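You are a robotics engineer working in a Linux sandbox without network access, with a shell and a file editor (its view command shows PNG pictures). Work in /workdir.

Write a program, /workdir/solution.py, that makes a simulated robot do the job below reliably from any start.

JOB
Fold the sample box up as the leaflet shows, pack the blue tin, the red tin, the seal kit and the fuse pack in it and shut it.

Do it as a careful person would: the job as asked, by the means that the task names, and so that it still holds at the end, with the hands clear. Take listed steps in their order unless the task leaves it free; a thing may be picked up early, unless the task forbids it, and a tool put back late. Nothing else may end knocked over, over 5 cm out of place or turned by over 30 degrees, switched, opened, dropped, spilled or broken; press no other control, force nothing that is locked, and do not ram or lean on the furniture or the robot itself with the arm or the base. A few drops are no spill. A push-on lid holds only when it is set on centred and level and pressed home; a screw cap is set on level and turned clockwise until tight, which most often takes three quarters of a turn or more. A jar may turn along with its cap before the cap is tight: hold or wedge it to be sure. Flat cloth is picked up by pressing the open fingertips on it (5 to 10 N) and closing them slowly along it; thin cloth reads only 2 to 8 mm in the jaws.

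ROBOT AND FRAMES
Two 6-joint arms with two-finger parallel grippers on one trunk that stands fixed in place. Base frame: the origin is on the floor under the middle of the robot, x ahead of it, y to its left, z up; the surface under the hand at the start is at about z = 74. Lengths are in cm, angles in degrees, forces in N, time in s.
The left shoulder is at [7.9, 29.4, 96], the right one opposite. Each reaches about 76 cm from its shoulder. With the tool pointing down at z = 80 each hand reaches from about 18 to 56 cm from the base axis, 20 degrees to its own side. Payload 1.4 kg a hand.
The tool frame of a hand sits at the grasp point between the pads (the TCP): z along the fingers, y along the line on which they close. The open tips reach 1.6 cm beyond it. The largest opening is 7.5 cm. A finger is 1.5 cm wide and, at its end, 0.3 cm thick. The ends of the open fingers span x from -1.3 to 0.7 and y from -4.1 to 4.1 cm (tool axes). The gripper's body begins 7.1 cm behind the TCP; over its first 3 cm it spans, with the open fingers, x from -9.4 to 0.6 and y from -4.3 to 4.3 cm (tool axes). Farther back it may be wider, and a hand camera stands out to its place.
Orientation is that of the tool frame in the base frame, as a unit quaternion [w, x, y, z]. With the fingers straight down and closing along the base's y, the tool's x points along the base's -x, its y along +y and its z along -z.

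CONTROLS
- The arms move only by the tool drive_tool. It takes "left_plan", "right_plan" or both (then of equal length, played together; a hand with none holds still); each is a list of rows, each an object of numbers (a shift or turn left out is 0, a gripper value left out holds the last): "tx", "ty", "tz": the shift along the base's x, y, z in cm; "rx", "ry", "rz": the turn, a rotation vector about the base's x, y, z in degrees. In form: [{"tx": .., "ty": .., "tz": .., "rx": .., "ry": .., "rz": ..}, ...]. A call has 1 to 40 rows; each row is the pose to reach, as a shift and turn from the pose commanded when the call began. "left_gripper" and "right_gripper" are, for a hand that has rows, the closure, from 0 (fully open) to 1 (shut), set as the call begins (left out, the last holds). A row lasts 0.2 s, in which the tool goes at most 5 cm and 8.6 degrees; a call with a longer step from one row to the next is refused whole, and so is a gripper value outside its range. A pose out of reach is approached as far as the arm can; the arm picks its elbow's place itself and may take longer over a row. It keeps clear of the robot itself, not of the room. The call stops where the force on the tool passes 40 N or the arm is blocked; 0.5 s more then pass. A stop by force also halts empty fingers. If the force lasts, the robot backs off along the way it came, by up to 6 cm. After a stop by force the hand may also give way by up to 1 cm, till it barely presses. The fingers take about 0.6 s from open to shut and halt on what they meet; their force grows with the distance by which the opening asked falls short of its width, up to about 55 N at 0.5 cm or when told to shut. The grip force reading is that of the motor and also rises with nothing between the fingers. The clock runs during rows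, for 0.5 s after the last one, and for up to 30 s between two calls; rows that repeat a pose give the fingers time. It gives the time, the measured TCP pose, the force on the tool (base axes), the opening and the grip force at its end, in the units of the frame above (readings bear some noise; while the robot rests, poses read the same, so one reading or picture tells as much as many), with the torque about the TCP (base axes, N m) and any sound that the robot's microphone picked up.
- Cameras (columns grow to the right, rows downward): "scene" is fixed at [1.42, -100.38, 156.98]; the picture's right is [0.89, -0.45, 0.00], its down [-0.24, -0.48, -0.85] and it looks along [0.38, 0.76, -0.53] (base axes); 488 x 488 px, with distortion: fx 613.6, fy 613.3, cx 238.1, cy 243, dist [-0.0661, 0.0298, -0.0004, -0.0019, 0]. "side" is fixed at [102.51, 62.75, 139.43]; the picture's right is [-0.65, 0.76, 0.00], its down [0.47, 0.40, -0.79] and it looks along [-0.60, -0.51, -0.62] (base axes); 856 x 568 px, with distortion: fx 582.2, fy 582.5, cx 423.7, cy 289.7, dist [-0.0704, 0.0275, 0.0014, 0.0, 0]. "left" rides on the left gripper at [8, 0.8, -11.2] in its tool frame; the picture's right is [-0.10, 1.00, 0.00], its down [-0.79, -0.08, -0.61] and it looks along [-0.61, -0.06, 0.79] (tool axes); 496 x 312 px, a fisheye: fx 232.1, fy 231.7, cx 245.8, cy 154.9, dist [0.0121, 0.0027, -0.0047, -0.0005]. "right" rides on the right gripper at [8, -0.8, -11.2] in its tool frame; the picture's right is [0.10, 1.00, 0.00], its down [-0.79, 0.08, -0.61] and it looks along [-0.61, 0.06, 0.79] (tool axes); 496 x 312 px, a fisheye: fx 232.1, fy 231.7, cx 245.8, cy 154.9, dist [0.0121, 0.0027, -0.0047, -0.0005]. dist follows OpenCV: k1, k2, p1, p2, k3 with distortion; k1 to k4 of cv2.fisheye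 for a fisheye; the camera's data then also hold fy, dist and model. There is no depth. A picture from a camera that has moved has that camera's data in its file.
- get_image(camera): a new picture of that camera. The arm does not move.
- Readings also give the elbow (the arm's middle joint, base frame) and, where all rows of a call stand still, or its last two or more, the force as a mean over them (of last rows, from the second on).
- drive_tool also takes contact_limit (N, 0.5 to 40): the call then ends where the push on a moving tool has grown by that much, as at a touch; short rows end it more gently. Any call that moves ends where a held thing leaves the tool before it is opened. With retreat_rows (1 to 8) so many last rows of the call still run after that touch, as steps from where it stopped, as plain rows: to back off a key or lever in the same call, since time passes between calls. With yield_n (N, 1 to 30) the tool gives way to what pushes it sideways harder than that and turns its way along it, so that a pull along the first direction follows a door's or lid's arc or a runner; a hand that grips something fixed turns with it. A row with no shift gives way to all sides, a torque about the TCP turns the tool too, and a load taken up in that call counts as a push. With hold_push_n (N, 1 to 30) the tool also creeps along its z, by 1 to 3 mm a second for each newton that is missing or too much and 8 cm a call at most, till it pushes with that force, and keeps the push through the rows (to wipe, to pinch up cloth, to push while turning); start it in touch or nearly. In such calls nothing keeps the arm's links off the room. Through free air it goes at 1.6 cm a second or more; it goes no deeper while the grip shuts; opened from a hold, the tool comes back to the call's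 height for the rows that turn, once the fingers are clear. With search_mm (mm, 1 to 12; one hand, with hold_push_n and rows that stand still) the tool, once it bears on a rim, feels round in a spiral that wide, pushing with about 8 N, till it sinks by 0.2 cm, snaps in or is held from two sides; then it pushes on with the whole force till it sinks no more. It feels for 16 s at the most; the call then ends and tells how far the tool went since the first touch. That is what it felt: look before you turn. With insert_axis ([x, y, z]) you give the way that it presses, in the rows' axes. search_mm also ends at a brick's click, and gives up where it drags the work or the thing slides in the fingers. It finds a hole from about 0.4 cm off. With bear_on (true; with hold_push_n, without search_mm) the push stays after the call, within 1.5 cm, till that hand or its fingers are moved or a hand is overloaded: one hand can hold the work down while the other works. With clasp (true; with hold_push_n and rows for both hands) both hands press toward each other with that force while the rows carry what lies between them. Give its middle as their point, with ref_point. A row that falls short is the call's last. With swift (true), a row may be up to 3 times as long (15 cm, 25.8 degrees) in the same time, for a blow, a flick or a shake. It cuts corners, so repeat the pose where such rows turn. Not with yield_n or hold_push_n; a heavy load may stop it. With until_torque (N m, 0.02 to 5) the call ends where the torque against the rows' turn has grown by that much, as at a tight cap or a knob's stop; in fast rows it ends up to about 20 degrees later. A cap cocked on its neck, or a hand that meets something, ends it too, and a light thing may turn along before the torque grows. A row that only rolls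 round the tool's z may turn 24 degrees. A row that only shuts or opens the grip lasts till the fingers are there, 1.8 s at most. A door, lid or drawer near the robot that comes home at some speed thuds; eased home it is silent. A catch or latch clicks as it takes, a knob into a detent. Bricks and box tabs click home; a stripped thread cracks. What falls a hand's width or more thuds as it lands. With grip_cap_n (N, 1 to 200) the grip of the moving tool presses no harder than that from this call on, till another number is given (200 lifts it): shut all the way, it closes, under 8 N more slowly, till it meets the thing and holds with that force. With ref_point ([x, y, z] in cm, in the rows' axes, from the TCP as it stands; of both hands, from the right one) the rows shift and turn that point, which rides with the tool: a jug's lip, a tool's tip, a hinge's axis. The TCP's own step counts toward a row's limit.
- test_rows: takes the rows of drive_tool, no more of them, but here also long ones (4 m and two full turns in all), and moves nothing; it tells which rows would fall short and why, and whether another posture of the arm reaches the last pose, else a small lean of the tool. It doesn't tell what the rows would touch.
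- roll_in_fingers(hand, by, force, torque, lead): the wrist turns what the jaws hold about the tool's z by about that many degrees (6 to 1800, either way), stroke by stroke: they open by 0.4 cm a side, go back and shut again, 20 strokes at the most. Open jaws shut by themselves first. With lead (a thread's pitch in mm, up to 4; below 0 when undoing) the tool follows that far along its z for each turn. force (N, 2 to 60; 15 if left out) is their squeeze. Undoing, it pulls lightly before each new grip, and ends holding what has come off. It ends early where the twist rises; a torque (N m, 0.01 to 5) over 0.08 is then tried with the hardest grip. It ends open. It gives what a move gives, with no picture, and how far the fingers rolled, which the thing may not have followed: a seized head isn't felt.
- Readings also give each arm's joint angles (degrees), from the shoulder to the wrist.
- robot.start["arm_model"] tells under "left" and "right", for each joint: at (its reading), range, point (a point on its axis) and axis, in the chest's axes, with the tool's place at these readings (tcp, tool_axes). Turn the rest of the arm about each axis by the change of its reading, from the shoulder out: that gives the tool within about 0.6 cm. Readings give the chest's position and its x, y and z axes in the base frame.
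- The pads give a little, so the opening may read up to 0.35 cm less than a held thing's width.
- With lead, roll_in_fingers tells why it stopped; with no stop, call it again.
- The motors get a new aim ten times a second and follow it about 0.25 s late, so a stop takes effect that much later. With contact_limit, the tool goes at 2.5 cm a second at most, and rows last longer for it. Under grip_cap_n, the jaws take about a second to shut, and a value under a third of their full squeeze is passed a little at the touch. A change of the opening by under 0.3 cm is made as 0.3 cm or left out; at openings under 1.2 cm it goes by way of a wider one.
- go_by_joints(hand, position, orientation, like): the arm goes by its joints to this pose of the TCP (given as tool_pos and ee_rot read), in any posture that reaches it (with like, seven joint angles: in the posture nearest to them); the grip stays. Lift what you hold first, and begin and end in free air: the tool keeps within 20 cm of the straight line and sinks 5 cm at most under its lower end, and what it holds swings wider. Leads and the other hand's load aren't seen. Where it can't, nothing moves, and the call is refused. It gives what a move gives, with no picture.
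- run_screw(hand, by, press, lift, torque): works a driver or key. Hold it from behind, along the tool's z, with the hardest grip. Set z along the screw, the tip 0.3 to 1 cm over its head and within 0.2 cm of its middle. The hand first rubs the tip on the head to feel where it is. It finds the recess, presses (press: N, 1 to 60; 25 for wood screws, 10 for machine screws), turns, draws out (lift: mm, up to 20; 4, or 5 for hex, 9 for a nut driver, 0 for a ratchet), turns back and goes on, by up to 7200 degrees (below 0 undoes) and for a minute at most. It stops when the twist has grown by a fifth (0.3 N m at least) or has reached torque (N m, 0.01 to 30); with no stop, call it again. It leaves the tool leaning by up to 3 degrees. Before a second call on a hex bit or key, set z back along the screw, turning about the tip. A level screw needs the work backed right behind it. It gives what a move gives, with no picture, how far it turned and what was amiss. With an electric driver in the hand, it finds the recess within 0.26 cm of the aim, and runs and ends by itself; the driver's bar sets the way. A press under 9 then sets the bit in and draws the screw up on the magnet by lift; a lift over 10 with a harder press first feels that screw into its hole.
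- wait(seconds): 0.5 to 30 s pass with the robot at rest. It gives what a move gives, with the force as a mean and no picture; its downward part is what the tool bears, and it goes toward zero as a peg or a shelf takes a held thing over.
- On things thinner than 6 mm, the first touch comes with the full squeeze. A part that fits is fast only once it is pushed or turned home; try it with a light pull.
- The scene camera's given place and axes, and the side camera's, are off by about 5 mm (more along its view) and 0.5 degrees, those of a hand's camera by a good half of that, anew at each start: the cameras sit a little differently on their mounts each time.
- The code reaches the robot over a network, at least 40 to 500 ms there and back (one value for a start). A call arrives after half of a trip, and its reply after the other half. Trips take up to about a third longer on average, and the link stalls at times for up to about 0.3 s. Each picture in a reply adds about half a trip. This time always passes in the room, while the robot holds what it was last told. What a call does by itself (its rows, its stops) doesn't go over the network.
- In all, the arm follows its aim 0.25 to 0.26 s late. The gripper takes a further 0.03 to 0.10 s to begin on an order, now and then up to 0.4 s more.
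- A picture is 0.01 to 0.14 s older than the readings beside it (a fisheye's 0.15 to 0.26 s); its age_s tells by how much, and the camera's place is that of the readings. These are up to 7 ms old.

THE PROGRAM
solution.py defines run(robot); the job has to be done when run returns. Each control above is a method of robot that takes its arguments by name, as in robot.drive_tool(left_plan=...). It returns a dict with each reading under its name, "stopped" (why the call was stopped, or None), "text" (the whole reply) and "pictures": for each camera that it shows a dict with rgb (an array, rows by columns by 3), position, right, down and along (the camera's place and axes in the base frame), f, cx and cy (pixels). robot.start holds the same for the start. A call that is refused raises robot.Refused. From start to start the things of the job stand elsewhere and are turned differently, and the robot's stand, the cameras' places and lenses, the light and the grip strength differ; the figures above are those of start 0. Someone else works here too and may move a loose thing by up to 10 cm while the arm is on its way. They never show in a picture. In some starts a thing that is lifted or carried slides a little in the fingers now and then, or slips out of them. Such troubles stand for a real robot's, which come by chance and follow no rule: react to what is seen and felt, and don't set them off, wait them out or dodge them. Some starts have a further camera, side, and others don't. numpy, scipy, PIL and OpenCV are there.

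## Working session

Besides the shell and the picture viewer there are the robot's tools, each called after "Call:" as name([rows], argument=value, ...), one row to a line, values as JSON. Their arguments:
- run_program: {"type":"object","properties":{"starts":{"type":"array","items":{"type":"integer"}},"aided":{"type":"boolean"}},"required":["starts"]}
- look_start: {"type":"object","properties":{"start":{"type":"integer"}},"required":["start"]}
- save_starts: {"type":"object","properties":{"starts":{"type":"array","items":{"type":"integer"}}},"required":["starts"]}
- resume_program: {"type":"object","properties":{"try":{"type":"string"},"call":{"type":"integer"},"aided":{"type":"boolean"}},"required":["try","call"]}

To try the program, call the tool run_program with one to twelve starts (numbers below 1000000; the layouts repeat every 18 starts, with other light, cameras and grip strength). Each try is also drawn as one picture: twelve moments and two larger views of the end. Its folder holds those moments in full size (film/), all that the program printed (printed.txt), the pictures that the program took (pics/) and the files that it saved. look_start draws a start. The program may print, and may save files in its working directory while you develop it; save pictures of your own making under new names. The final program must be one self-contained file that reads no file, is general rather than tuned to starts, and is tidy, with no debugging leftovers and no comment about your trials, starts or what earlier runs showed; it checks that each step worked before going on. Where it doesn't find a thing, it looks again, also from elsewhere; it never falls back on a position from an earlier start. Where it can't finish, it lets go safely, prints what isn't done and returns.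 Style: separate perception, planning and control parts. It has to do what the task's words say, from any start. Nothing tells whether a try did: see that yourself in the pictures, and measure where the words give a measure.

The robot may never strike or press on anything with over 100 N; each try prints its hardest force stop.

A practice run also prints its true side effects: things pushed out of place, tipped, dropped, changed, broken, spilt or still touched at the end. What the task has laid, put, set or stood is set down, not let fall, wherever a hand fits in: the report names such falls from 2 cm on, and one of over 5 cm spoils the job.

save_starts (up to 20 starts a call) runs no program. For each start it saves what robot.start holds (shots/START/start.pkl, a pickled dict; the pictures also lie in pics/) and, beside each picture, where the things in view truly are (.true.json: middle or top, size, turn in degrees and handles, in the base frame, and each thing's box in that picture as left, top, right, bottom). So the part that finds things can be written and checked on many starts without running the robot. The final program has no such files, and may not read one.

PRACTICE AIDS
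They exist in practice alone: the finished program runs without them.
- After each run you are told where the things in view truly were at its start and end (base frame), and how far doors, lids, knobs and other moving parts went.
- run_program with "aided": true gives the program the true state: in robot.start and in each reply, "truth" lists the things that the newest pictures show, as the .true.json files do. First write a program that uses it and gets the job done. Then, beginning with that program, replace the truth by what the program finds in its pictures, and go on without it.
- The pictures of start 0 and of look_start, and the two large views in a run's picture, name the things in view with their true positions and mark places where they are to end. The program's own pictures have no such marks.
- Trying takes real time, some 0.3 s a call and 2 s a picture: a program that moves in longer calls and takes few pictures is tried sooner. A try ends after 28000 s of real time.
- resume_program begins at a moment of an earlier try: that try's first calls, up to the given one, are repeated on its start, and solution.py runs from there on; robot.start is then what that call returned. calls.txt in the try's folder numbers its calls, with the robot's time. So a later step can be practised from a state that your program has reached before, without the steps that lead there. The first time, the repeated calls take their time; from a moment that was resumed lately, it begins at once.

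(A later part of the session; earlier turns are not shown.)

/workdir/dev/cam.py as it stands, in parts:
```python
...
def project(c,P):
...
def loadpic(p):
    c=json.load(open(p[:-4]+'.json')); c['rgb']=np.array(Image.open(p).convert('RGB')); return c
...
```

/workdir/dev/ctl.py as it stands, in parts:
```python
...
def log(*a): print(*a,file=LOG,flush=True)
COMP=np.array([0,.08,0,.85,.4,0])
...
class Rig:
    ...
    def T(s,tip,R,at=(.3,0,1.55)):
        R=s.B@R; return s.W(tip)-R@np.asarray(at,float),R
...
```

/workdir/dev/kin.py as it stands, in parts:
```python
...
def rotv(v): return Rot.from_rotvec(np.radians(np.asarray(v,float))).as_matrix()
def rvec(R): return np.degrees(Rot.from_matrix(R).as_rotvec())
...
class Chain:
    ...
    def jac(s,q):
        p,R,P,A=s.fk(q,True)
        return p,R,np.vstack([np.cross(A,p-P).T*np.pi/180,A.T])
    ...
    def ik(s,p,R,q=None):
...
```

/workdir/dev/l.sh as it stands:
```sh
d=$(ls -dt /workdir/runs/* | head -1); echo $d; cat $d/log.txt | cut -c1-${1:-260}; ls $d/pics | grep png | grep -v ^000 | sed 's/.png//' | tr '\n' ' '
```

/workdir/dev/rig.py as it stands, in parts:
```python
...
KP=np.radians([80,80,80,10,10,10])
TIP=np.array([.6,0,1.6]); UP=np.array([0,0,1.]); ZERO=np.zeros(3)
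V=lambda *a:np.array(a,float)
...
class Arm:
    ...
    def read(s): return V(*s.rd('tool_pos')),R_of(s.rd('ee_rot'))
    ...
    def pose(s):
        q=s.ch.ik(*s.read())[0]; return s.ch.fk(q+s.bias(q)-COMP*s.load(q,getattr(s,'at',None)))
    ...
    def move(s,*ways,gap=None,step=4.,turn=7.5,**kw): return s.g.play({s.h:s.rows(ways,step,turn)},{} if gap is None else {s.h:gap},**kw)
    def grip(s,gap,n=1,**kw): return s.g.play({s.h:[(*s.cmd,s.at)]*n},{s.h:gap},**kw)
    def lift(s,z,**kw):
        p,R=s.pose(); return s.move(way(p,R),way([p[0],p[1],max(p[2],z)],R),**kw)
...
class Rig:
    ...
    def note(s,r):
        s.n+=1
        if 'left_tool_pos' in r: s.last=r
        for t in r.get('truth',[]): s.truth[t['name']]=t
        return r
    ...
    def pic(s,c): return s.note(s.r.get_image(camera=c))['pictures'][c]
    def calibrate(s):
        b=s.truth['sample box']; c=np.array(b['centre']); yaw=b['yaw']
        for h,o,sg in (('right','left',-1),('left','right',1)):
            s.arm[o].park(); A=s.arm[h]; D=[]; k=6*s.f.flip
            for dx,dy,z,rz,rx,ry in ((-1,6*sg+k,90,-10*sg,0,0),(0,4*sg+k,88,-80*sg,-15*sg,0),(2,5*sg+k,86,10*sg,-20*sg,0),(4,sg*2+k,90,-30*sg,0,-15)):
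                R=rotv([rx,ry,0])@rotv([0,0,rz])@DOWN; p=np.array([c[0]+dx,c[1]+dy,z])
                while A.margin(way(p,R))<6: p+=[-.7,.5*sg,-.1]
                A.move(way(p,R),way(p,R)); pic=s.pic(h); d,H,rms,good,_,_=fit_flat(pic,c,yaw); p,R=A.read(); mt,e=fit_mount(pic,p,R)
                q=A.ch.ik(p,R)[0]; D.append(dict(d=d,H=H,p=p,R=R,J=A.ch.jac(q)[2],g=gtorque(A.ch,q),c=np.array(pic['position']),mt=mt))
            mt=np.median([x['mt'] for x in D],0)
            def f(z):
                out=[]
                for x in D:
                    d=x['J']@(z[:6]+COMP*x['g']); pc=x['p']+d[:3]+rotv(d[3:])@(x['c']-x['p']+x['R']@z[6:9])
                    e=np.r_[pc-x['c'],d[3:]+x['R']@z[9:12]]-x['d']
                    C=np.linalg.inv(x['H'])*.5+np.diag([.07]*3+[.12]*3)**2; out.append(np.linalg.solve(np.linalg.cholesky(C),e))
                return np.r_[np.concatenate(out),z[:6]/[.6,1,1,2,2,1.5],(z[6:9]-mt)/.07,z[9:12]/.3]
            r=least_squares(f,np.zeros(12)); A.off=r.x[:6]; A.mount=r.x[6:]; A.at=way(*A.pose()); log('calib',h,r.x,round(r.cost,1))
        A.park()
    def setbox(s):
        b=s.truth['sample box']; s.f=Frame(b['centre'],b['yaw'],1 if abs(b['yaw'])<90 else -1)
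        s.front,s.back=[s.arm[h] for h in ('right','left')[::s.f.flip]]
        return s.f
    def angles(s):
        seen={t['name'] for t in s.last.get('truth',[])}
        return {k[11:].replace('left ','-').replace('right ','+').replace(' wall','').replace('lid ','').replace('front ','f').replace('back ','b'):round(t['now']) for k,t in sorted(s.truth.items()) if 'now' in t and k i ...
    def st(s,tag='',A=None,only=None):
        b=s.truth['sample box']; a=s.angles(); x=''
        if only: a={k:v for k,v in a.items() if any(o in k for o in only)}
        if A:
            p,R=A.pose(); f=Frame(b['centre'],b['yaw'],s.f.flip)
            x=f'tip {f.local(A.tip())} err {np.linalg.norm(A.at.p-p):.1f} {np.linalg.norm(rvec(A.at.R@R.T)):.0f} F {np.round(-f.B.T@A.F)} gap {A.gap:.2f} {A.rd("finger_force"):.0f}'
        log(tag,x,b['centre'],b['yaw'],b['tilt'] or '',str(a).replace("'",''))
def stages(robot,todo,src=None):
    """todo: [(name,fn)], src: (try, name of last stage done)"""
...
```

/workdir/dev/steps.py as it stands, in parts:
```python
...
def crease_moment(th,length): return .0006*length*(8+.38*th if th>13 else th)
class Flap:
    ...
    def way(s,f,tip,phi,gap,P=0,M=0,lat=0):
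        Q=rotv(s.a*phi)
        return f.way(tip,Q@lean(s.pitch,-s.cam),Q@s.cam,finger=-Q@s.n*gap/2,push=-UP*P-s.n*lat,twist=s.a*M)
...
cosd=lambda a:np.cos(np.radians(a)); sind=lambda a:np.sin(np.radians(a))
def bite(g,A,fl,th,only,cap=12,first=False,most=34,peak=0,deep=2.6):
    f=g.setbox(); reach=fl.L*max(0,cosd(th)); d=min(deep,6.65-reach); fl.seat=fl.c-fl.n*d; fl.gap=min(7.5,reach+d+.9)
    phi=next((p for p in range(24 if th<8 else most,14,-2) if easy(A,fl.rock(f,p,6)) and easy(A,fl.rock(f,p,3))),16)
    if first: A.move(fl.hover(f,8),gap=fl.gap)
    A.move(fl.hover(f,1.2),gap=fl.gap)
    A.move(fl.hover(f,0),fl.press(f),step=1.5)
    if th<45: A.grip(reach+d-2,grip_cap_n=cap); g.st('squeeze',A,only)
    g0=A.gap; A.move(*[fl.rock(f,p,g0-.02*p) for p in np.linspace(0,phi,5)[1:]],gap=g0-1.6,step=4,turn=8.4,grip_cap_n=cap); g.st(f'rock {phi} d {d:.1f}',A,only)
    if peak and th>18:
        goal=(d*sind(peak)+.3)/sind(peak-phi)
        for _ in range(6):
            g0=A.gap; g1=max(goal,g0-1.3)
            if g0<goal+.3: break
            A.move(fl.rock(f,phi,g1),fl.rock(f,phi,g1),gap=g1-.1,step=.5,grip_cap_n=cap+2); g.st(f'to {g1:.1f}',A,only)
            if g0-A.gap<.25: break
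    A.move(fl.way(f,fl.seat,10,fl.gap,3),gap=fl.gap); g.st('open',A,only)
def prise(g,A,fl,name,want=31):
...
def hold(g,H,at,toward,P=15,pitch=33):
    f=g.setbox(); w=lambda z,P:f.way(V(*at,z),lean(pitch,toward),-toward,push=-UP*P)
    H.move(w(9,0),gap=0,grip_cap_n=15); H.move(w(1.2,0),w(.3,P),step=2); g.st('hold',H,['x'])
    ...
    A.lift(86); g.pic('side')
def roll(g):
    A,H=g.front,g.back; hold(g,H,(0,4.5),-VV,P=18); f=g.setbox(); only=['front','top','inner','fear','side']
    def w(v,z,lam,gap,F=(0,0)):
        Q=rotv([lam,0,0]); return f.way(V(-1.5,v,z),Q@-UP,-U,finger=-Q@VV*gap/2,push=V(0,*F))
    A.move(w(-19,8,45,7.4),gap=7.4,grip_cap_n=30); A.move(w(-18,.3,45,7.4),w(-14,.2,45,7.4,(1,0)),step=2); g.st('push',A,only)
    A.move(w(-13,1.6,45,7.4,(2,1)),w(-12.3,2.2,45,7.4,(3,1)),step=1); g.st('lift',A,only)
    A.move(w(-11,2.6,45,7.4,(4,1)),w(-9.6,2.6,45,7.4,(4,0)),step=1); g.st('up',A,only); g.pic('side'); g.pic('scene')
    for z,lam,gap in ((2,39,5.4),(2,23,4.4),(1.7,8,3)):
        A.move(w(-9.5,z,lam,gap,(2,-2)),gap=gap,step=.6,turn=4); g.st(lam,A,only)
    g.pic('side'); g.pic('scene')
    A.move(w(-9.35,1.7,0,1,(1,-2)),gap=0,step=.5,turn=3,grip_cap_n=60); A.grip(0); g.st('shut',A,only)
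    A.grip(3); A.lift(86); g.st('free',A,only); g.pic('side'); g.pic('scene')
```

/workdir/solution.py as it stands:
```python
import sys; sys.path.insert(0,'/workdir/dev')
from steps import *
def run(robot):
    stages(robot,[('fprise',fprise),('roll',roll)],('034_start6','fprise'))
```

```bash
cd /workdir; sh dev/l.sh 220 | grep -v ^squeeze | tail -22; cat dev/mont.py; python3 - <<'E'
import cv2,numpy as np,sys
sys.path.insert(0,'dev')
from cam import *
ims=[]
for row in (('210_side','218_side','223_side'),('229_side','219_scene','224_scene')):
    r=[]
    for n in row:
        c=loadpic(f'runs/035_start6/pics/{n}.png'); m=project(c,np.array([36.3,-15,78.])).astype(int); h=70 if 'side' in n else 75
        r.append(cv2.resize(c['rgb'][m[1]-h:m[1]+h,m[0]-h:m[0]+h],(520,520),interpolation=cv2.INTER_CUBIC))
    ims.append(np.hstack(r))
cv2.imwrite('/tmp/w/a.png',np.vstack(ims)[...,::-1])
E
```

```text
/workdir/runs/035_start6
== fprise
rock 32 d 4.4 tip [ -3.18 -11.91   1.6 ] err 0.7 2 F [  3.   6. -25.] gap 4.47 0 [36.3, -5.7, 74.2] 0.0  {inner: 106, -fear: 84, +fear: 83, wall top: 9}
to 3.2 tip [ -3.18 -11.28   1.25] err 0.5 2 F [  1.   5. -26.] gap 2.94 0 [36.3, -5.7, 74.2] 0.0  {inner: 134, -fear: 84, +fear: 83, wall top: 12}
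to 1.6 tip [ -3.18 -10.69   0.89] err 0.6 2 F [  2.   5. -26.] gap 1.53 0 [36.3, -5.7, 74.2] 0.0  {inner: 154, -fear: 84, +fear: 83, wall top: 13}
open tip [ -2.56 -13.21   1.02] err 0.2 1 F [-3. -3. -3.] gap 6.32 0 [36.3, -5.7, 74.2] 0.0  {inner: 83, -fear: 84, +fear: 83, wall top: 5}
rock 32 d 1.0 tip [ -3.19 -10.96   2.13] err 0.8 2 F [  3.   8. -25.] gap 6.15 9 [36.3, -5.9, 74.1] 0.0  {front: 39, inner: 92, -fear: 84, +fear: 83, wall top: 8}
open tip [ -2.58 -11.97   1.18] err 0.4 2 F [-4. -2. -3.] gap 7.43 0 [36.3, -5.9, 74.1] 0.0  {front: 13, inner: 83, -fear: 84, +fear: 83, wall top: 4}
ckpt fprise 167 t 370.1
== roll
hold tip [-0.07  5.23  0.62] err 0.8 1 F [  1.  -1. -21.] gap 0.00 38 [36.3, -5.9, 74.1] 0.0  {}
push tip [ -1.46 -11.31   2.77] err 0.1 1 F [-5.  2.  4.] gap 7.46 0 [36.3, -5.9, 74.1] 0.0  {front: 13, inner: 83, -fear: 84, -side: 72, +fear: 83, +side: 73, wall top: 4}
lift tip [-1.54 -9.83  4.53] err 0.3 0 F [5. 2. 0.] gap 7.48 2 [36.3, -5.9, 74.1] 0.0  {front: 37, inner: 83, -fear: 84, -side: 72, +fear: 83, +side: 73, wall top: 4}
up tip [-1.47 -8.22  4.23] err 1.5 3 F [3. 7. 0.] gap 7.50 2 [36.3, -5.9, 74.1] 0.0  {front: 48, inner: 83, -fear: 84, -side: 72, +fear: 83, +side: 73, wall top: 4}
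39 tip [-1.55 -8.49  2.87] err 1.3 3 F [ 2.  3. -3.] gap 5.40 1 [36.3, -5.9, 74.1] 0.0  {front: 49, inner: 83, -fear: 84, -side: 72, +fear: 83, +side: 73, wall top: 4}
23 tip [-1.65 -8.4   2.17] err 1.1 2 F [ 1.  4. -1.] gap 4.49 7 [36.3, -5.9, 74.1] 0.0  {front: 60, inner: 90, -fear: 84, -side: 72, +fear: 83, +side: 73, wall top: 4}
8 tip [-1.66 -8.03  1.88] err 0.2 1 F [ 5.  4. -2.] gap 4.45 26 [36.3, -5.9, 74.1] 0.0  {front: 72, inner: 92, -fear: 95, -side: 72, +fear: 94, +side: 73, wall top: 3}
shut tip [-1.57 -8.04  1.73] err 0.7 2 F [ 4.  2. -2.] gap 4.43 56 [36.3, -5.9, 74.1] 0.0  {front: 78, inner: 93, -fear: 104, -side: 74, +fear: 104, +side: 74, wall top: 2}
free tip [-1.58 -7.77  8.52] err 1.9 1 F [ 0. -1. 11.] gap 4.43 56 [36.5, -5.8, 77.4] 0.0 21 {front: 52, inner: 94, -fear: 86, -side: 72, +fear: 80, +side: 73, wall top: 4}
ckpt roll 186 t 399.5
193_side 210_side 218_side 219_scene 223_side 224_scene 229_side 230_scene 
import sys
from PIL import Image, ImageDraw
def mont(files,cols,w,out,labels=None):
    ims=[Image.open(f).convert('RGB') if isinstance(f,str) else f for f in files]
    h=int(w*ims[0].height/ims[0].width)
    rows=(len(ims)+cols-1)//cols
    M=Image.new('RGB',(cols*w,rows*h))
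    for i,im in enumerate(ims):
        im=im.resize((w,h),Image.LANCZOS)
        ImageDraw.Draw(im).text((3,3),labels[i] if labels else str(i),fill=(255,0,0))
        M.paste(im,((i%cols)*w,(i//cols)*h))
    M.save(out)
if __name__=='__main__':
    mont(sys.argv[4:],int(sys.argv[2]),int(sys.argv[3]),sys.argv[1],[f.split('/')[-1] for f in sys.argv[4:]])
```

View /tmp/w/a.png

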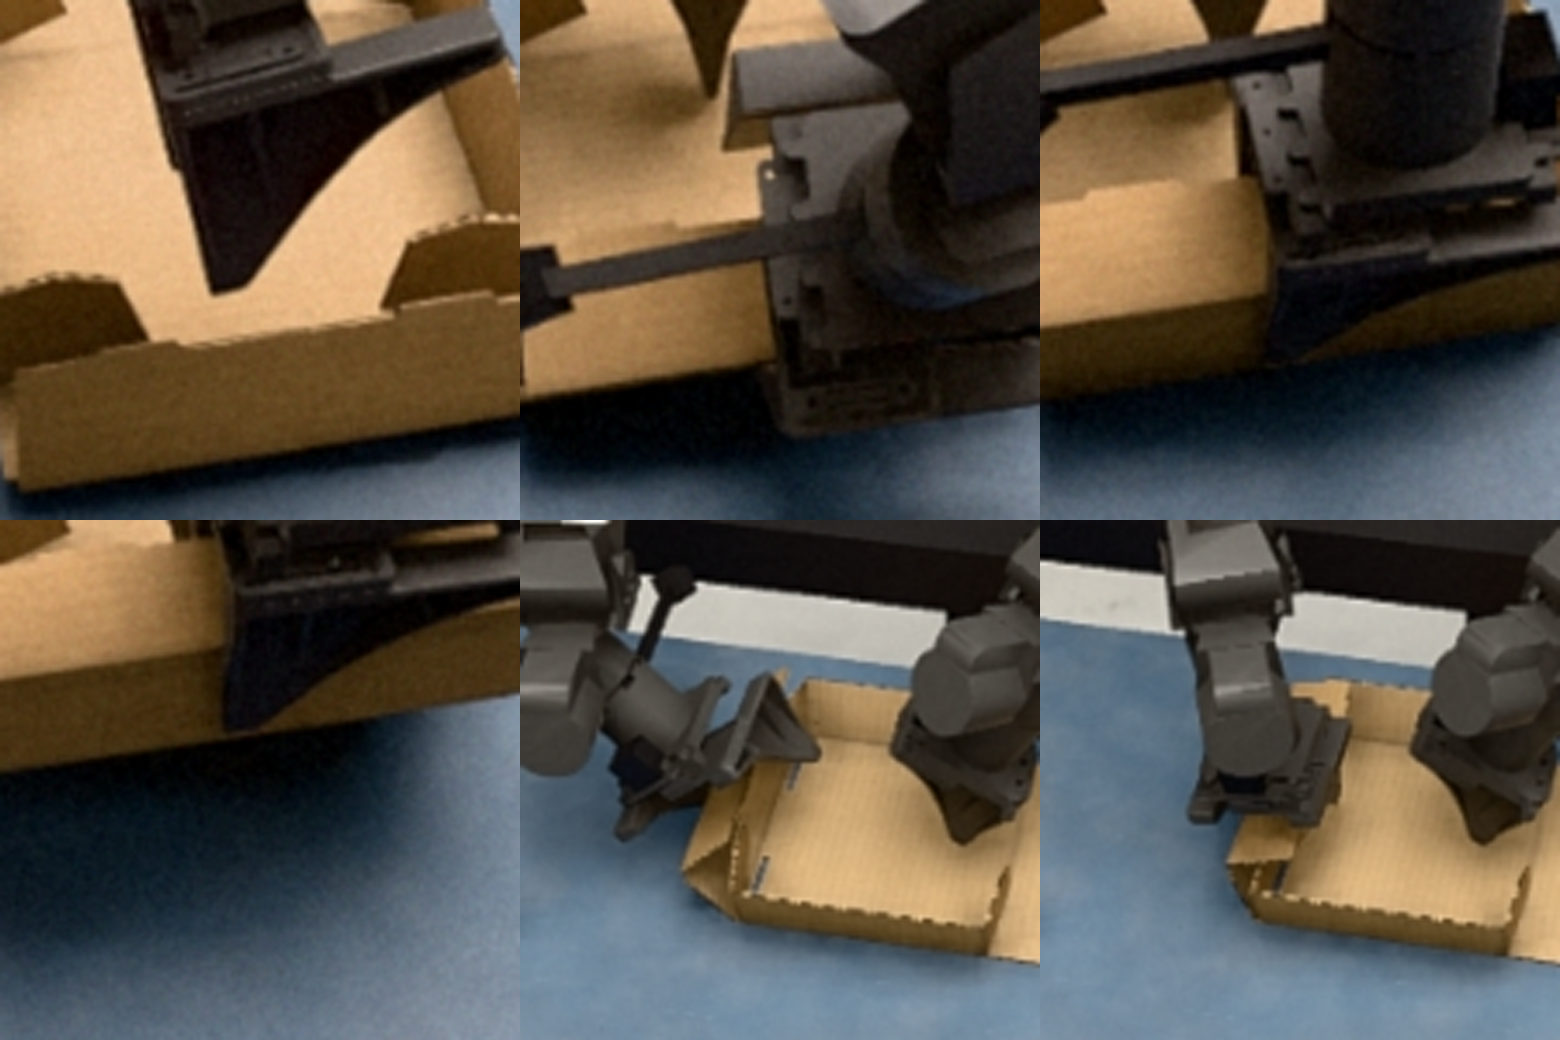

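```bash
cd /workdir; python3 - <<'E'
import re
s=open('dev/rig.py').read()
s=s.replace("""    def lift(s,z,**kw):""","""    def servo(s,w,tol=.25,n=3,most=25,gain=.8,**kw):
        s.move(w,**kw)
        for _ in range(n):
            p,R=s.pose(); e=np.r_[w.p-p,rvec(w.R@R.T)]
            if np.linalg.norm(w.p+w.R@TIP-p-R@TIP)<tol: break
            q=s.ch.ik(w.p,w.R)[0]; J=s.ch.jac(q)[2]; Jm=J*np.r_[[180/np.pi/100]*3,[1]*3][:,None]
            C=J[:3]@np.diag(1/KP+COMP)@Jm[:3].T; F=w.F+gain*np.linalg.solve(C+np.eye(3)*.05,w.p+w.R@TIP-p-R@TIP)
            F=F*min(1,most/np.linalg.norm(F)); w=w._replace(F=F,T=w.T+np.cross(w.R@TIP/100,F-w.F)); s.move(w,w)
        return w
    def lift(s,z,**kw):""")
open('dev/rig.py','w').write(s)
s=open('dev/steps.py').read()
i=s.index("def roll(g)")
s=s[:i]+'''def roll(g):
    A,H=g.front,g.back; hold(g,H,(0,4.5),-VV,P=20); f=g.setbox(); only=['front','top','inner','fear','side']
    def w(v,z,lam,gap,F=(0,0)):
        Q=rotv([lam,0,0]); return f.way(V(-1.5,v,z),Q@-UP,-U,finger=-Q@VV*gap/2,push=V(0,*F))
    def arc(th,r=3.9):
        F=crease_moment(th,19)/r*100; return w(-9.15-r*cosd(th)-.25*sind(th),.15+r*sind(th)-.25*cosd(th),45,7.4,(F*sind(th),F*cosd(th)))
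    A.move(w(-19,8,45,7.4),gap=7.4,grip_cap_n=30); A.move(w(-18,.3,45,7.4),w(-14,.2,45,7.4,(1,0)),step=2); g.st('push',A,only)
    A.move(w(-13,1.6,45,7.4,(2,1)),arc(45),step=1); g.st('lift',A,only)
    A.move(arc(60),arc(75),step=1); g.st('75',A,only)
    F=f.B.T@A.servo(arc(90),step=1).F; g.st('up',A,only); log(F); g.pic('side'); g.pic('scene')
    for z,lam,gap,k in ((3.9,38,5.8,(1,0)),(3.9,30,4.4,(1,0)),(3.6,10,3.4,(.7,-3)),(2.8,0,2.6,(.5,-3)),(2,0,1.6,(.3,-2))):
        A.move(w(-9.4,z,lam,gap,(F[1]*k[0],k[1])),gap=gap,step=.6,turn=4); g.st(f'{lam} {gap}',A,only)
    g.pic('side'); g.pic('scene')
    A.move(w(-9.35,1.7,0,1,(1,-2)),gap=0,step=.5,turn=3,grip_cap_n=30); A.grip(0); g.st('shut',A,only)
    A.grip(4); g.st('open',A,only); A.lift(86); g.st('free',A,only); g.pic('side'); g.pic('scene')
'''
open('dev/steps.py','w').write(s)
open('solution.py','w').write('''import sys; sys.path.insert(0,'/workdir/dev')
from steps import *
def run(robot):
    stages(robot,[('roll',roll)],('035_start6','fprise'))
''')
E
cat > dev/v.py <<'E'
import cv2,numpy as np,sys,glob,os
sys.path.insert(0,'/workdir/dev')
from cam import *
d=max(glob.glob('/workdir/runs/*'),key=os.path.getmtime) if not sys.argv[1].startswith('runs') else sys.argv.pop(1)
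x,y,z,span=map(float,sys.argv[1:5]); names=sys.argv[5:] or [os.path.basename(p)[:-4] for p in sorted(glob.glob(d+'/pics/*.png')) if '000_' not in p][-6:]
S=420; r=[]
for n in names:
    c=loadpic(f'{d}/pics/{n}.png')
    if c['model']=='fisheye': im=cv2.resize(c['rgb'],(S,S*312//496),interpolation=cv2.INTER_AREA); im=np.vstack([im,np.zeros((S-im.shape[0],S,3),np.uint8)])
    else:
        P=np.array([x,y,z]); m=project(c,P); h=span/2*c['f']/np.linalg.norm(P-c['position'])
        im=cv2.warpAffine(c['rgb'],np.array([[2*h/S,0,m[0]-h],[0,2*h/S,m[1]-h]]),(S,S),flags=cv2.INTER_CUBIC|cv2.WARP_INVERSE_MAP)
    im=np.ascontiguousarray(im); cv2.putText(im,n,(4,14),0,.5,(255,60,60),1); r.append(im)
k=3 if len(r)>4 or len(r)==3 else min(2,len(r))
while len(r)%k: r.append(r[0]*0)
cv2.imwrite('/tmp/w/a.png',np.vstack([np.hstack(r[i:i+k]) for i in range(0,len(r),k)])[...,::-1])
E
```

```text
(no output)
```

Call:
resume_program(try="035_start6", call=167, aided=true)

```text
start 6: the program ran to its end; ended at 407 s after 24 calls; force stops 0; side effects: sample box is still touched; sample box inner is still touched; picture: runs/036_start6/film.png
truly, at the start (base frame, cm): sample box middle [39.1, -6.4, 74.1], turned 10.0 degrees; blue tin middle [49.8, -34.0, 74.9], turned -15.0 degrees; sample box inside top [39.0, -6.2, 74.3], turned 10.0 degrees; red tin middle [41.3, -41.3, 74.9], turned -170.0 degrees; seal kit middle [56.4, 25.5, 74.9], turned 14.0 degrees; fuse pack middle [43.1, 35.6, 74.9], turned 116.0 degrees; sample box inner wall middle [41.9, -23.3, 74.1], turned to 0.0 degrees (shut 90.0, open 0.0); sample box back wall middle [37.1, 5.1, 74.1], turned to -0.0 degrees (shut 90.0, open 0.0); sample box lid middle [35.3, 16.0, 74.1], turned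 to 0.0 degrees (shut 90.0, open 0.0); sample box wall top middle [41.4, -20.6, 74.1], turned to -0.0 degrees (shut 90.0, open 0.0); sample box left lid wing middle [24.3, 14.5, 74.1], turned to 0.0 degrees (shut 90.0, open 0.0); sample box front wall middle [41.0, -17.9, 74.1], turned to -0.0 degrees (shut 90.0, open 0.0); sample box left back ear middle [25.2, 3.0, 74.1], turned to 0.0 degrees (shut 90.0, open 0.0); sample box left front ear middle [29.1, -20.0, 74.1], turned to -0.0 degrees (shut 90.0, open 0.0); sample box right lid wing middle [46.2, 18.2, 74.1], turned to 0.0 degrees (shut 90.0, open 0.0); sample box lid flap middle [33.5, 26.5, 74.1], turned to 0.0 degrees (shut 90.0, open 0.0)
truly, at the end (base frame, cm): sample box middle [36.3, -5.9, 74.1], turned 0.0 degrees; blue tin middle [49.8, -34.0, 74.9], turned -15.0 degrees; sample box inside top [36.3, -5.7, 74.3], turned 0.0 degrees; red tin middle [41.3, -41.3, 74.9], turned -170.0 degrees; seal kit middle [56.7, 25.8, 74.9], turned 15.0 degrees; fuse pack middle [43.1, 35.6, 74.9], turned 116.0 degrees; sample box inner wall middle [36.3, -11.4, 79.8], turned to 67.9 degrees (shut 90.0, open 0.0); sample box wall top middle [36.3, -13.9, 79.3], turned to 4.8 degrees (shut 90.0, open 0.0); sample box front wall middle [36.3, -14.5, 76.6], turned to 101.6 degrees (shut 90.0, open 0.0); sample box back wall middle [36.3, 5.8, 74.1], turned to 0.0 degrees (shut 90.0, open 0.0); sample box left back ear middle [27.9, 3.2, 77.6], turned to 84.9 degrees (shut 90.0, open 0.0); sample box left front ear middle [27.4, -12.6, 77.3], turned to 136.1 degrees (shut 90.0, open 0.0); sample box right back ear middle [44.6, 3.3, 77.6], turned to 83.6 degrees (shut 90.0, open 0.0); sample box right front ear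 middle [45.3, -12.6, 77.3], turned to 136.1 degrees (shut 90.0, open 0.0); sample box left side middle [25.5, -5.9, 76.3], turned to 62.6 degrees (shut 90.0, open 0.0); sample box right side middle [47.1, -5.8, 76.3], turned to 62.6 degrees (shut 90.0, open 0.0)
truly, parts that move: sample box inner wall turns from 90 (shut) to 0 (open) degrees: 0 at the start, 0 to 154.5 on the way, 67.9 at the end; sample box back wall turns from 90 (shut) to 0 (open) degrees: -0 at the start, -0.1 to -0 on the way, 0 at the end; sample box lid turns from 90 (shut) to 0 (open) degrees: 0 at the start, 0 to 0 on the way, 0 at the end; sample box wall top turns from 90 (shut) to 0 (open) degrees: -0 at the start, -0 to 12.9 on the way, 4.8 at the end; sample box left lid wing turns from 90 (shut) to 0 (open) degrees: 0 at the start, 0 to 0 on the way, 0 at the end; sample box front wall turns from 90 (shut) to 0 (open) degrees: -0 at the start, -0 to 109.9 on the way, 101.6 at the end; sample box left back ear turns from 90 (shut) to 0 (open) degrees: 0 at the start, 0 to 84.9 on the way, 84.9 at the end; sample box left front ear turns from 90 (shut) to 0 (open) degrees: -0 at the start, -0 to 153 on the way, 136.1 at the end
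```

```bash
cd /workdir; sh dev/l.sh 220 | grep -v ^squeeze | tail -22
```

```text
/workdir/runs/036_start6
== roll
hold tip [-0.18  5.29  0.63] err 0.8 1 F [  1.  -1. -22.] gap 0.00 37 [36.3, -5.9, 74.1] 0.0  {}
push tip [ -1.71 -11.33   2.74] err 0.2 1 F [ 4.  0. -1.] gap 7.46 0 [36.3, -5.9, 74.1] 0.0  {front: 13, inner: 83, -fear: 84, -side: 72, +fear: 83, +side: 73, wall top: 4}
lift tip [-1.54 -8.9   5.85] err 0.7 2 F [-4.  4.  5.] gap 7.50 2 [36.3, -5.9, 74.1] 0.0  {front: 60, inner: 83, -fear: 84, -side: 72, +fear: 83, +side: 73, wall top: 4}
75 tip [-1.54 -6.44  8.09] err 1.9 5 F [-3.  7.  0.] gap 7.48 2 [36.3, -5.9, 74.1] 0.0  {front: 97, inner: 69, -fear: 120, -side: 72, +fear: 120, +side: 72, wall top: 4}
up tip [-1.49 -6.75  5.58] err 1.1 1 F [-0.  2. -2.] gap 7.46 1 [36.3, -5.9, 74.1] 0.0  {front: 91, inner: 68, -fear: 110, -side: 64, +fear: 110, +side: 64, wall top: 4}
[ 0.71  6.18 -8.17]
38 5.8 tip [-1.48 -6.8   5.57] err 0.3 1 F [0. 4. 3.] gap 5.75 2 [36.3, -5.9, 74.1] 0.0  {front: 96, inner: 66, -fear: 118, -side: 66, +fear: 118, +side: 66, wall top: 2}
30 4.4 tip [-1.49 -6.82  5.35] err 0.7 3 F [ 2.  7. -2.] gap 4.45 1 [36.3, -5.9, 74.1] 0.0  {front: 100, inner: 65, -fear: 124, -side: 66, +fear: 124, +side: 66, wall top: 2}
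10 3.4 tip [-1.5  -6.75  5.47] err 1.8 4 F [  1.   7. -10.] gap 3.51 0 [36.3, -5.9, 74.1] 0.0  {front: 103, inner: 62, -fear: 135, -side: 68, +fear: 135, +side: 68, wall top: 8}
0 2.6 tip [-1.45 -6.76  5.47] err 2.9 5 F [  5.   7. -17.] gap 2.58 0 [36.3, -5.9, 74.1] 0.0  {front: 104, inner: 66, -fear: 141, -side: 69, +fear: 141, +side: 69, wall top: 8}
0 1.6 tip [-1.35 -6.96  5.39] err 3.7 4 F [  0.  -0. -20.] gap 1.57 0 [36.3, -5.9, 74.1] 0.0  {front: 106, inner: 67, -fear: 147, -side: 67, +fear: 146, +side: 67, wall top: 7}
shut tip [-1.27 -7.19  5.22] err 3.8 4 F [ -0.  -1. -21.] gap 0.00 6 [36.3, -5.9, 74.1] 0.0  {front: 110, inner: 67, -fear: 152, -side: 62, +fear: 152, +side: 62, wall top: 9}
  TEXT 405.8 ["right SHORT: row 1 (row 1: the arm can't take that pose from this posture; short by 0.0 cm and 4.0 degrees)"]
STOP  [36.3, -5.9, 74.1] 0.0  {front: 102, inner: 68, -bear: 85, -fear: 136, -side: 63, +bear: 84, +fear: 136, +side: 63, wall top: 5}
212_side 224_side 225_scene 231_side 232_scene 236_side 237_scene 
```

```bash
cd /workdir; python3 dev/v.py 36.3 -13 78 24
```

```text
(no output)
```

View /tmp/w/a.png

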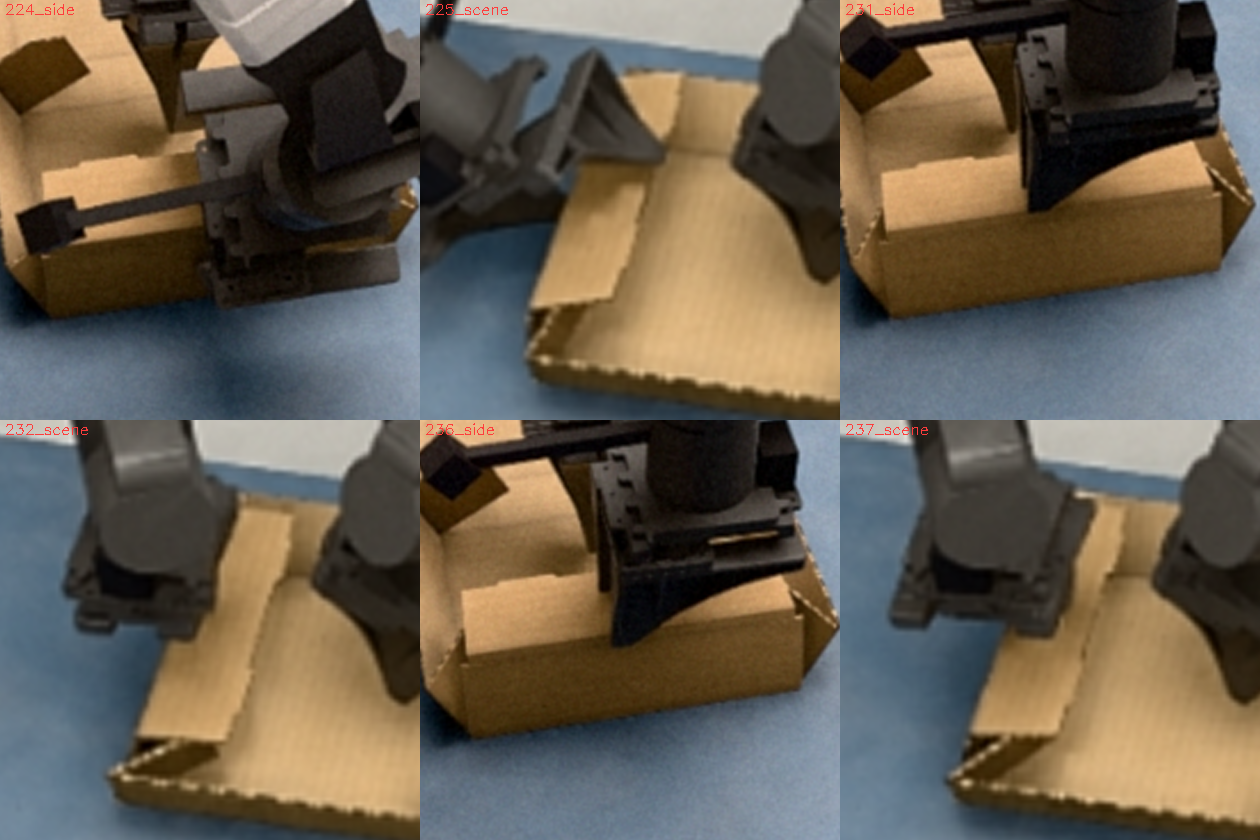

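```bash
cd /workdir; cat >> dev/steps.py <<'E'
def over(g):
    A=g.front
    for name,fl in (('+side',Flap((9.65,-5),U,4.93,17.6,-VV,5,24)),('-side',Flap((-9.65,-5),-U,4.93,17.6,-VV,15,24))):
        fl.lat=2
        for k in range(3):
            th=g.angles().get(name,0)
            if th>=85: break
            bite(g,A,fl,th,['side'],first=k==0,most=32,peak=166,deep=5.2,cap=20)
        A.lift(84)
    g.pic('side')
E
cat > dev/s.sh <<'E'
cat > /workdir/solution.py <<F
import sys; sys.path.insert(0,'/workdir/dev')
from steps import *
def run(robot):
    stages(robot,[(f.__name__,f) for f in ($1,)],$2)
F
E
sh dev/s.sh over "('028_start6','side2')"
```

```text
(no output)
```

Call:
resume_program(try="028_start6", call=66, aided=true)

```text
start 6: the program ran to its end; ended at 229 s after 46 calls; force stops 0; side effects: none; picture: runs/037_start6/film.png
truly, at the start (base frame, cm): sample box middle [39.1, -6.4, 74.1], turned 10.0 degrees; blue tin middle [49.8, -34.0, 74.9], turned -15.0 degrees; sample box inside top [39.0, -6.2, 74.3], turned 10.0 degrees; red tin middle [41.3, -41.3, 74.9], turned -170.0 degrees; seal kit middle [56.4, 25.5, 74.9], turned 14.0 degrees; fuse pack middle [43.1, 35.6, 74.9], turned 116.0 degrees; sample box inner wall middle [41.9, -23.3, 74.1], turned to 0.0 degrees (shut 90.0, open 0.0); sample box back wall middle [37.1, 5.1, 74.1], turned to -0.0 degrees (shut 90.0, open 0.0); sample box lid middle [35.3, 16.0, 74.1], turned to 0.0 degrees (shut 90.0, open 0.0); sample box wall top middle [41.4, -20.6, 74.1], turned to -0.0 degrees (shut 90.0, open 0.0); sample box left lid wing middle [24.3, 14.5, 74.1], turned to 0.0 degrees (shut 90.0, open 0.0); sample box front wall middle [41.0, -17.9, 74.1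], turned to -0.0 degrees (shut 90.0, open 0.0); sample box left back ear middle [25.2, 3.0, 74.1], turned to 0.0 degrees (shut 90.0, open 0.0); sample box left front ear middle [29.1, -20.0, 74.1], turned to -0.0 degrees (shut 90.0, open 0.0); sample box right lid wing middle [46.2, 18.2, 74.1], turned to 0.0 degrees (shut 90.0, open 0.0); sample box lid flap middle [33.5, 26.5, 74.1], turned to 0.0 degrees (shut 90.0, open 0.0)
truly, at the end (base frame, cm): sample box middle [36.2, -3.5, 74.2], turned -2.0 degrees; blue tin middle [49.8, -34.0, 74.9], turned -15.0 degrees; sample box inside top [36.2, -3.3, 74.3], turned -2.0 degrees; red tin middle [41.3, -41.3, 74.9], turned -170.0 degrees; seal kit middle [56.7, 25.8, 74.9], turned 15.0 degrees; fuse pack middle [43.1, 35.6, 74.9], turned 116.0 degrees; sample box left side middle [26.3, -3.2, 76.6], turned to 85.6 degrees (shut 90.0, open 0.0); sample box left front ear middle [25.5, -14.8, 76.6], turned to -8.9 degrees (shut 90.0, open 0.0); sample box front wall middle [35.8, -15.1, 74.2], turned to 0.1 degrees (shut 90.0, open 0.0); sample box wall top middle [35.7, -17.9, 74.2], turned to -0.0 degrees (shut 90.0, open 0.0); sample box inner wall middle [35.6, -20.6, 74.2], turned to -0.0 degrees (shut 90.0, open 0.0); sample box left back ear middle [26.3, 8.4, 76.6], turned to -9.0 degrees (shut 90.0, open 0.0); sample box right side middle [46.1, -3.8, 76.6], turned to 83.8 degrees (shut 90.0, open 0.0); sample box right front ear middle [45.8, -15.5, 76.6], turned to -1.9 degrees (shut 90.0, open 0.0); sample box back wall middle [36.5, 8.1, 74.2], turned to 0.0 degrees (shut 90.0, open 0.0); sample box lid flap middle [37.3, 29.9, 74.2], turned to 0.0 degrees (shut 90.0, open 0.0)
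truly, parts that move: sample box inner wall turns from 90 (shut) to 0 (open) degrees: 0 at the start, 0 to 0 on the way, -0 at the end; sample box back wall turns from 90 (shut) to 0 (open) degrees: -0 at the start, -0 to -0 on the way, 0 at the end; sample box lid turns from 90 (shut) to 0 (open) degrees: 0 at the start, 0 to 0 on the way, 0 at the end; sample box wall top turns from 90 (shut) to 0 (open) degrees: -0 at the start, -0 to -0 on the way, -0 at the end; sample box left lid wing turns from 90 (shut) to 0 (open) degrees: 0 at the start, 0 to 0 on the way, 0 at the end; sample box front wall turns from 90 (shut) to 0 (open) degrees: -0 at the start, -0 to 0.1 on the way, 0.1 at the end; sample box left back ear turns from 90 (shut) to 0 (open) degrees: 0 at the start, -28.2 to 0 on the way, -9 at the end; sample box left front ear turns from 90 (shut) to 0 (open) degrees: -0 at the start, -28.1 to -0 on the way, -8.9 at the end
ckpt over 112
```

```bash
cd /workdir; sh dev/l.sh 220 | grep -v ^squeeze | tail -32
```

```text
rock 26 d 5.1 tip [ 7.22 -4.72  1.57] err 0.5 2 F [ -2.   1. -24.] gap 5.86 0 [36.8, -3.6, 74.1] -1.0  {-side: 71, +side: 97}
to 4.6 tip [ 6.58 -4.62  1.32] err 0.3 2 F [ -3.  -1. -25.] gap 4.37 0 [36.8, -3.6, 74.1] -1.0  {-side: 71, +side: 116}
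to 3.1 tip [ 6.33 -4.54  1.19] err 0.6 2 F [ -2.   0. -22.] gap 3.04 5 [36.8, -3.6, 74.1] -1.0  {-side: 71, +side: 139}
to 2.4 tip [ 6.54 -4.53  1.13] err 1.0 3 F [ -3.  -3. -21.] gap 2.39 6 [36.8, -3.6, 74.1] -1.0  {-side: 71, +side: 143}
open tip [ 8.71 -5.26  1.04] err 0.3 1 F [3. 2. 0.] gap 7.50 0 [36.6, -3.5, 74.2] -1.0  {-side: 71, +side: 79}
rock 26 d 5.2 tip [ 6.68 -4.47  1.48] err 0.8 3 F [ -3.  -3. -25.] gap 5.46 0 [36.7, -3.5, 74.1] -1.0  {-side: 71, +side: 105}
to 4.2 tip [ 5.99 -4.34  1.24] err 0.6 2 F [ -1.  -0. -25.] gap 3.99 0 [36.7, -3.5, 74.1] -1.0  {-side: 71, +side: 132}
to 2.7 tip [ 6.13 -4.31  1.2 ] err 0.9 2 F [ -1.  -1. -23.] gap 3.09 5 [36.7, -3.5, 74.1] -1.0  {-side: 71, +side: 140}
to 2.4 tip [ 6.43 -4.24  1.19] err 1.2 3 F [ -3.  -1. -22.] gap 2.37 6 [36.6, -3.5, 74.1] -1.0  {-side: 71, +side: 144}
open tip [ 8.59 -4.81  0.99] err 0.6 2 F [ 4.  4. -4.] gap 7.03 0 [36.5, -3.5, 74.1] -1.0  {-side: 71, +side: 82}
rock 26 d 5.2 tip [ 6.74 -4.35  1.44] err 0.8 3 F [ -3.  -2. -25.] gap 5.23 0 [36.4, -3.5, 74.1] -2.0  {-side: 71, +side: 107}
to 3.9 tip [ 6.07 -4.27  1.18] err 0.6 2 F [ -1.  -1. -25.] gap 3.82 0 [36.4, -3.5, 74.1] -2.0  {-side: 71, +side: 134}
to 2.5 tip [ 6.23 -4.16  1.16] err 0.9 2 F [ -3.  -1. -23.] gap 2.92 6 [36.4, -3.5, 74.1] -2.0  {-side: 71, +side: 142}
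to 2.4 tip [ 6.39 -4.16  1.14] err 1.0 3 F [ -3.  -0. -21.] gap 2.50 5 [36.4, -3.5, 74.1] -2.0  {-side: 71, +side: 144}
open tip [ 8.58 -4.74  1.  ] err 0.5 2 F [ 2.  1. -2.] gap 6.80 0 [36.3, -3.5, 74.1] -2.0  {-side: 71, +side: 84}
REACH right [27.62 -8.04 75.87] (array([ 45.84,  23.75, 132.71,   9.85,  78.85, -40.79]), array([ 45.52,  28.82, 135.66,  13.25,  76.74, -40.08]), 0)
rock 32 d 5.0 tip [-7.51 -5.82  1.91] err 0.8 2 F [  4.   3. -23.] gap 6.07 0 [36.2, -3.5, 74.1] -2.0  {-side: 101, +side: 84}
to 4.8 tip [-6.94 -5.86  1.54] err 0.9 3 F [  1.   1. -23.] gap 4.51 0 [36.2, -3.5, 74.1] -2.0  {-side: 119, +side: 84}
to 3.2 tip [-6.61 -5.87  1.23] err 1.0 3 F [  4.   1. -23.] gap 3.17 4 [36.2, -3.5, 74.1] -2.0  {-side: 139, +side: 84}
to 2.1 tip [-6.91 -5.88  1.17] err 1.6 4 F [ -4.  -1. -21.] gap 2.16 7 [36.2, -3.5, 74.1] -2.0  {-side: 145, +side: 84}
open tip [-9.14 -5.16  1.27] err 0.8 3 F [-3.  0. -6.] gap 7.48 0 [36.2, -3.5, 74.1] -2.0  {-side: 80, +side: 84}
rock 32 d 5.2 tip [-7.07 -5.68  1.71] err 0.7 2 F [  5.   2. -24.] gap 5.46 0 [36.2, -3.5, 74.1] -2.0  {-side: 110, +side: 84}
to 4.2 tip [-6.5  -5.7   1.38] err 0.7 2 F [  2.  -0. -24.] gap 3.93 0 [36.2, -3.5, 74.1] -2.0  {-side: 131, +side: 84}
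to 2.6 tip [-6.5  -5.76  1.17] err 1.1 3 F [ -2.   0. -21.] gap 2.69 6 [36.2, -3.5, 74.1] -2.0  {-side: 145, +side: 84}
to 2.2 tip [-6.7  -5.72  1.16] err 1.4 4 F [ -5.  -1. -22.] gap 2.18 7 [36.2, -3.5, 74.1] -2.0  {-side: 148, +side: 84}
open tip [-8.62 -5.08  1.18] err 0.7 2 F [-3. -2. -4.] gap 6.93 0 [36.2, -3.5, 74.1] -2.0  {-side: 84, +side: 84}
rock 32 d 5.2 tip [-6.63 -5.71  1.59] err 0.7 2 F [ -1.  -1. -21.] gap 4.83 0 [36.1, -3.5, 74.1] -2.0  {-side: 118, +side: 84}
to 3.5 tip [-6.14 -5.77  1.26] err 0.8 3 F [  1.  -0. -23.] gap 3.42 1 [36.1, -3.5, 74.1] -2.0  {-side: 140, +side: 84}
to 2.2 tip [-6.53 -5.84  1.17] err 1.4 3 F [ -1.  -0. -24.] gap 2.21 7 [36.2, -3.5, 74.1] -2.0  {-side: 149, +side: 84}
open tip [-8.29 -5.16  1.14] err 0.6 2 F [-2. -1. -3.] gap 6.64 0 [36.2, -3.5, 74.1] -2.0  {-side: 86, +side: 84}
ckpt over 112 t 228.0
142_side 
```

```bash
cd /workdir; python3 - <<'E'
s=open('dev/steps.py').read()
s=s.replace("most=34,peak=0,deep=2.6):","most=34,peak=0,deep=2.6,dwell=0):")
s=s.replace("    A.move(fl.way(f,fl.seat,10,fl.gap,3),gap=fl.gap); g.st('open',A,only)","    if dwell: g.note(g.r.wait(seconds=dwell)); g.st('dwell',A,only)\n    A.move(fl.way(f,fl.seat,10,fl.gap,3),gap=fl.gap); g.st('open',A,only)")
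s+='''
def test(g):
    A=g.front; fl=Flap((9.65,-5),U,4.93,17.6,-VV,5,24); fl.lat=2
    bite(g,A,fl,72,['side'],first=True,most=32,peak=150,deep=5.2,cap=20,dwell=20); A.lift(84)
    g.note(g.r.wait(seconds=20)); g.st('later',A,['side'])
    fl=Flap((-2.6,-14.4),-VV,5.15,19,-U,9,24)
    for k in range(2):
        a=g.angles(); th=a.get('wall top',0)+a.get('inner',0)
        bite(g,A,fl,th,['front','top','inner'],first=k==0,most=32,dwell=20)
'''
open('dev/steps.py','w').write(s)
E
sh dev/s.sh test "('028_start6','side2')"
```

```text
(no output)
```

Call:
resume_program(try="028_start6", call=66, aided=true)

```text
start 6: the program ran to its end; ended at 277 s after 23 calls; force stops 0; side effects: sample box front is still touched; picture: runs/038_start6/film.png
truly, at the start (base frame, cm): sample box middle [39.1, -6.4, 74.1], turned 10.0 degrees; blue tin middle [49.8, -34.0, 74.9], turned -15.0 degrees; sample box inside top [39.0, -6.2, 74.3], turned 10.0 degrees; red tin middle [41.3, -41.3, 74.9], turned -170.0 degrees; seal kit middle [56.4, 25.5, 74.9], turned 14.0 degrees; fuse pack middle [43.1, 35.6, 74.9], turned 116.0 degrees; sample box inner wall middle [41.9, -23.3, 74.1], turned to 0.0 degrees (shut 90.0, open 0.0); sample box back wall middle [37.1, 5.1, 74.1], turned to -0.0 degrees (shut 90.0, open 0.0); sample box lid middle [35.3, 16.0, 74.1], turned to 0.0 degrees (shut 90.0, open 0.0); sample box wall top middle [41.4, -20.6, 74.1], turned to -0.0 degrees (shut 90.0, open 0.0); sample box left lid wing middle [24.3, 14.5, 74.1], turned to 0.0 degrees (shut 90.0, open 0.0); sample box front wall middle [41.0, -17.9, 74.1], turned to -0.0 degrees (shut 90.0, open 0.0); sample box left back ear middle [25.2, 3.0, 74.1], turned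 to 0.0 degrees (shut 90.0, open 0.0); sample box left front ear middle [29.1, -20.0, 74.1], turned to -0.0 degrees (shut 90.0, open 0.0); sample box right lid wing middle [46.2, 18.2, 74.1], turned to 0.0 degrees (shut 90.0, open 0.0); sample box lid flap middle [33.5, 26.5, 74.1], turned to 0.0 degrees (shut 90.0, open 0.0)
truly, at the end (base frame, cm): sample box middle [36.8, -3.9, 74.2], turned -1.0 degrees; blue tin middle [49.8, -34.0, 74.9], turned -15.0 degrees; sample box inside top [36.8, -3.7, 74.3], turned -1.0 degrees; red tin middle [41.3, -41.3, 74.9], turned -170.0 degrees; seal kit middle [56.7, 25.8, 74.9], turned 15.0 degrees; fuse pack middle [43.1, 35.6, 74.9], turned 116.0 degrees; sample box inner wall middle [36.5, -20.8, 75.1], turned to 18.7 degrees (shut 90.0, open 0.0); sample box wall top middle [36.6, -18.3, 74.2], turned to 3.9 degrees (shut 90.0, open 0.0); sample box front wall middle [36.6, -15.5, 74.1], turned to -0.0 degrees (shut 90.0, open 0.0); sample box left front ear middle [26.1, -15.4, 76.5], turned to -0.8 degrees (shut 90.0, open 0.0); sample box right front ear middle [46.7, -15.8, 76.6], turned to -0.5 degrees (shut 90.0, open 0.0); sample box left side middle [26.4, -3.7, 76.5], turned to 71.3 degrees (shut 90.0, open 0.0); sample box right side middle [46.9, -4.0, 76.6], turned to 80.2 degrees (shut 90.0, open 0.0); sample box lid flap middle [37.3, 29.5, 74.2], turned to 0.0 degrees (shut 90.0, open 0.0); sample box left lid wing middle [26.1, 19.4, 74.2], turned to 0.1 degrees (shut 90.0, open 0.0); sample box back wall middle [37.0, 7.8, 74.2], turned to -0.0 degrees (shut 90.0, open 0.0)
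truly, parts that move: sample box inner wall turns from 90 (shut) to 0 (open) degrees: 0 at the start, 0 to 38.9 on the way, 18.7 at the end; sample box back wall turns from 90 (shut) to 0 (open) degrees: -0 at the start, -0 to -0 on the way, -0 at the end; sample box lid turns from 90 (shut) to 0 (open) degrees: 0 at the start, 0 to 0 on the way, 0 at the end; sample box wall top turns from 90 (shut) to 0 (open) degrees: -0 at the start, -0 to 17 on the way, 3.9 at the end; sample box left lid wing turns from 90 (shut) to 0 (open) degrees: 0 at the start, 0 to 0.1 on the way, 0.1 at the end; sample box front wall turns from 90 (shut) to 0 (open) degrees: -0 at the start, -0.1 to 0.1 on the way, -0 at the end; sample box left back ear turns from 90 (shut) to 0 (open) degrees: 0 at the start, -0.8 to 0 on the way, -0.8 at the end; sample box left front ear turns from 90 (shut) to 0 (open) degrees: -0 at the start, -0.8 to -0 on the way, -0.8 at the end
ckpt test 89
```

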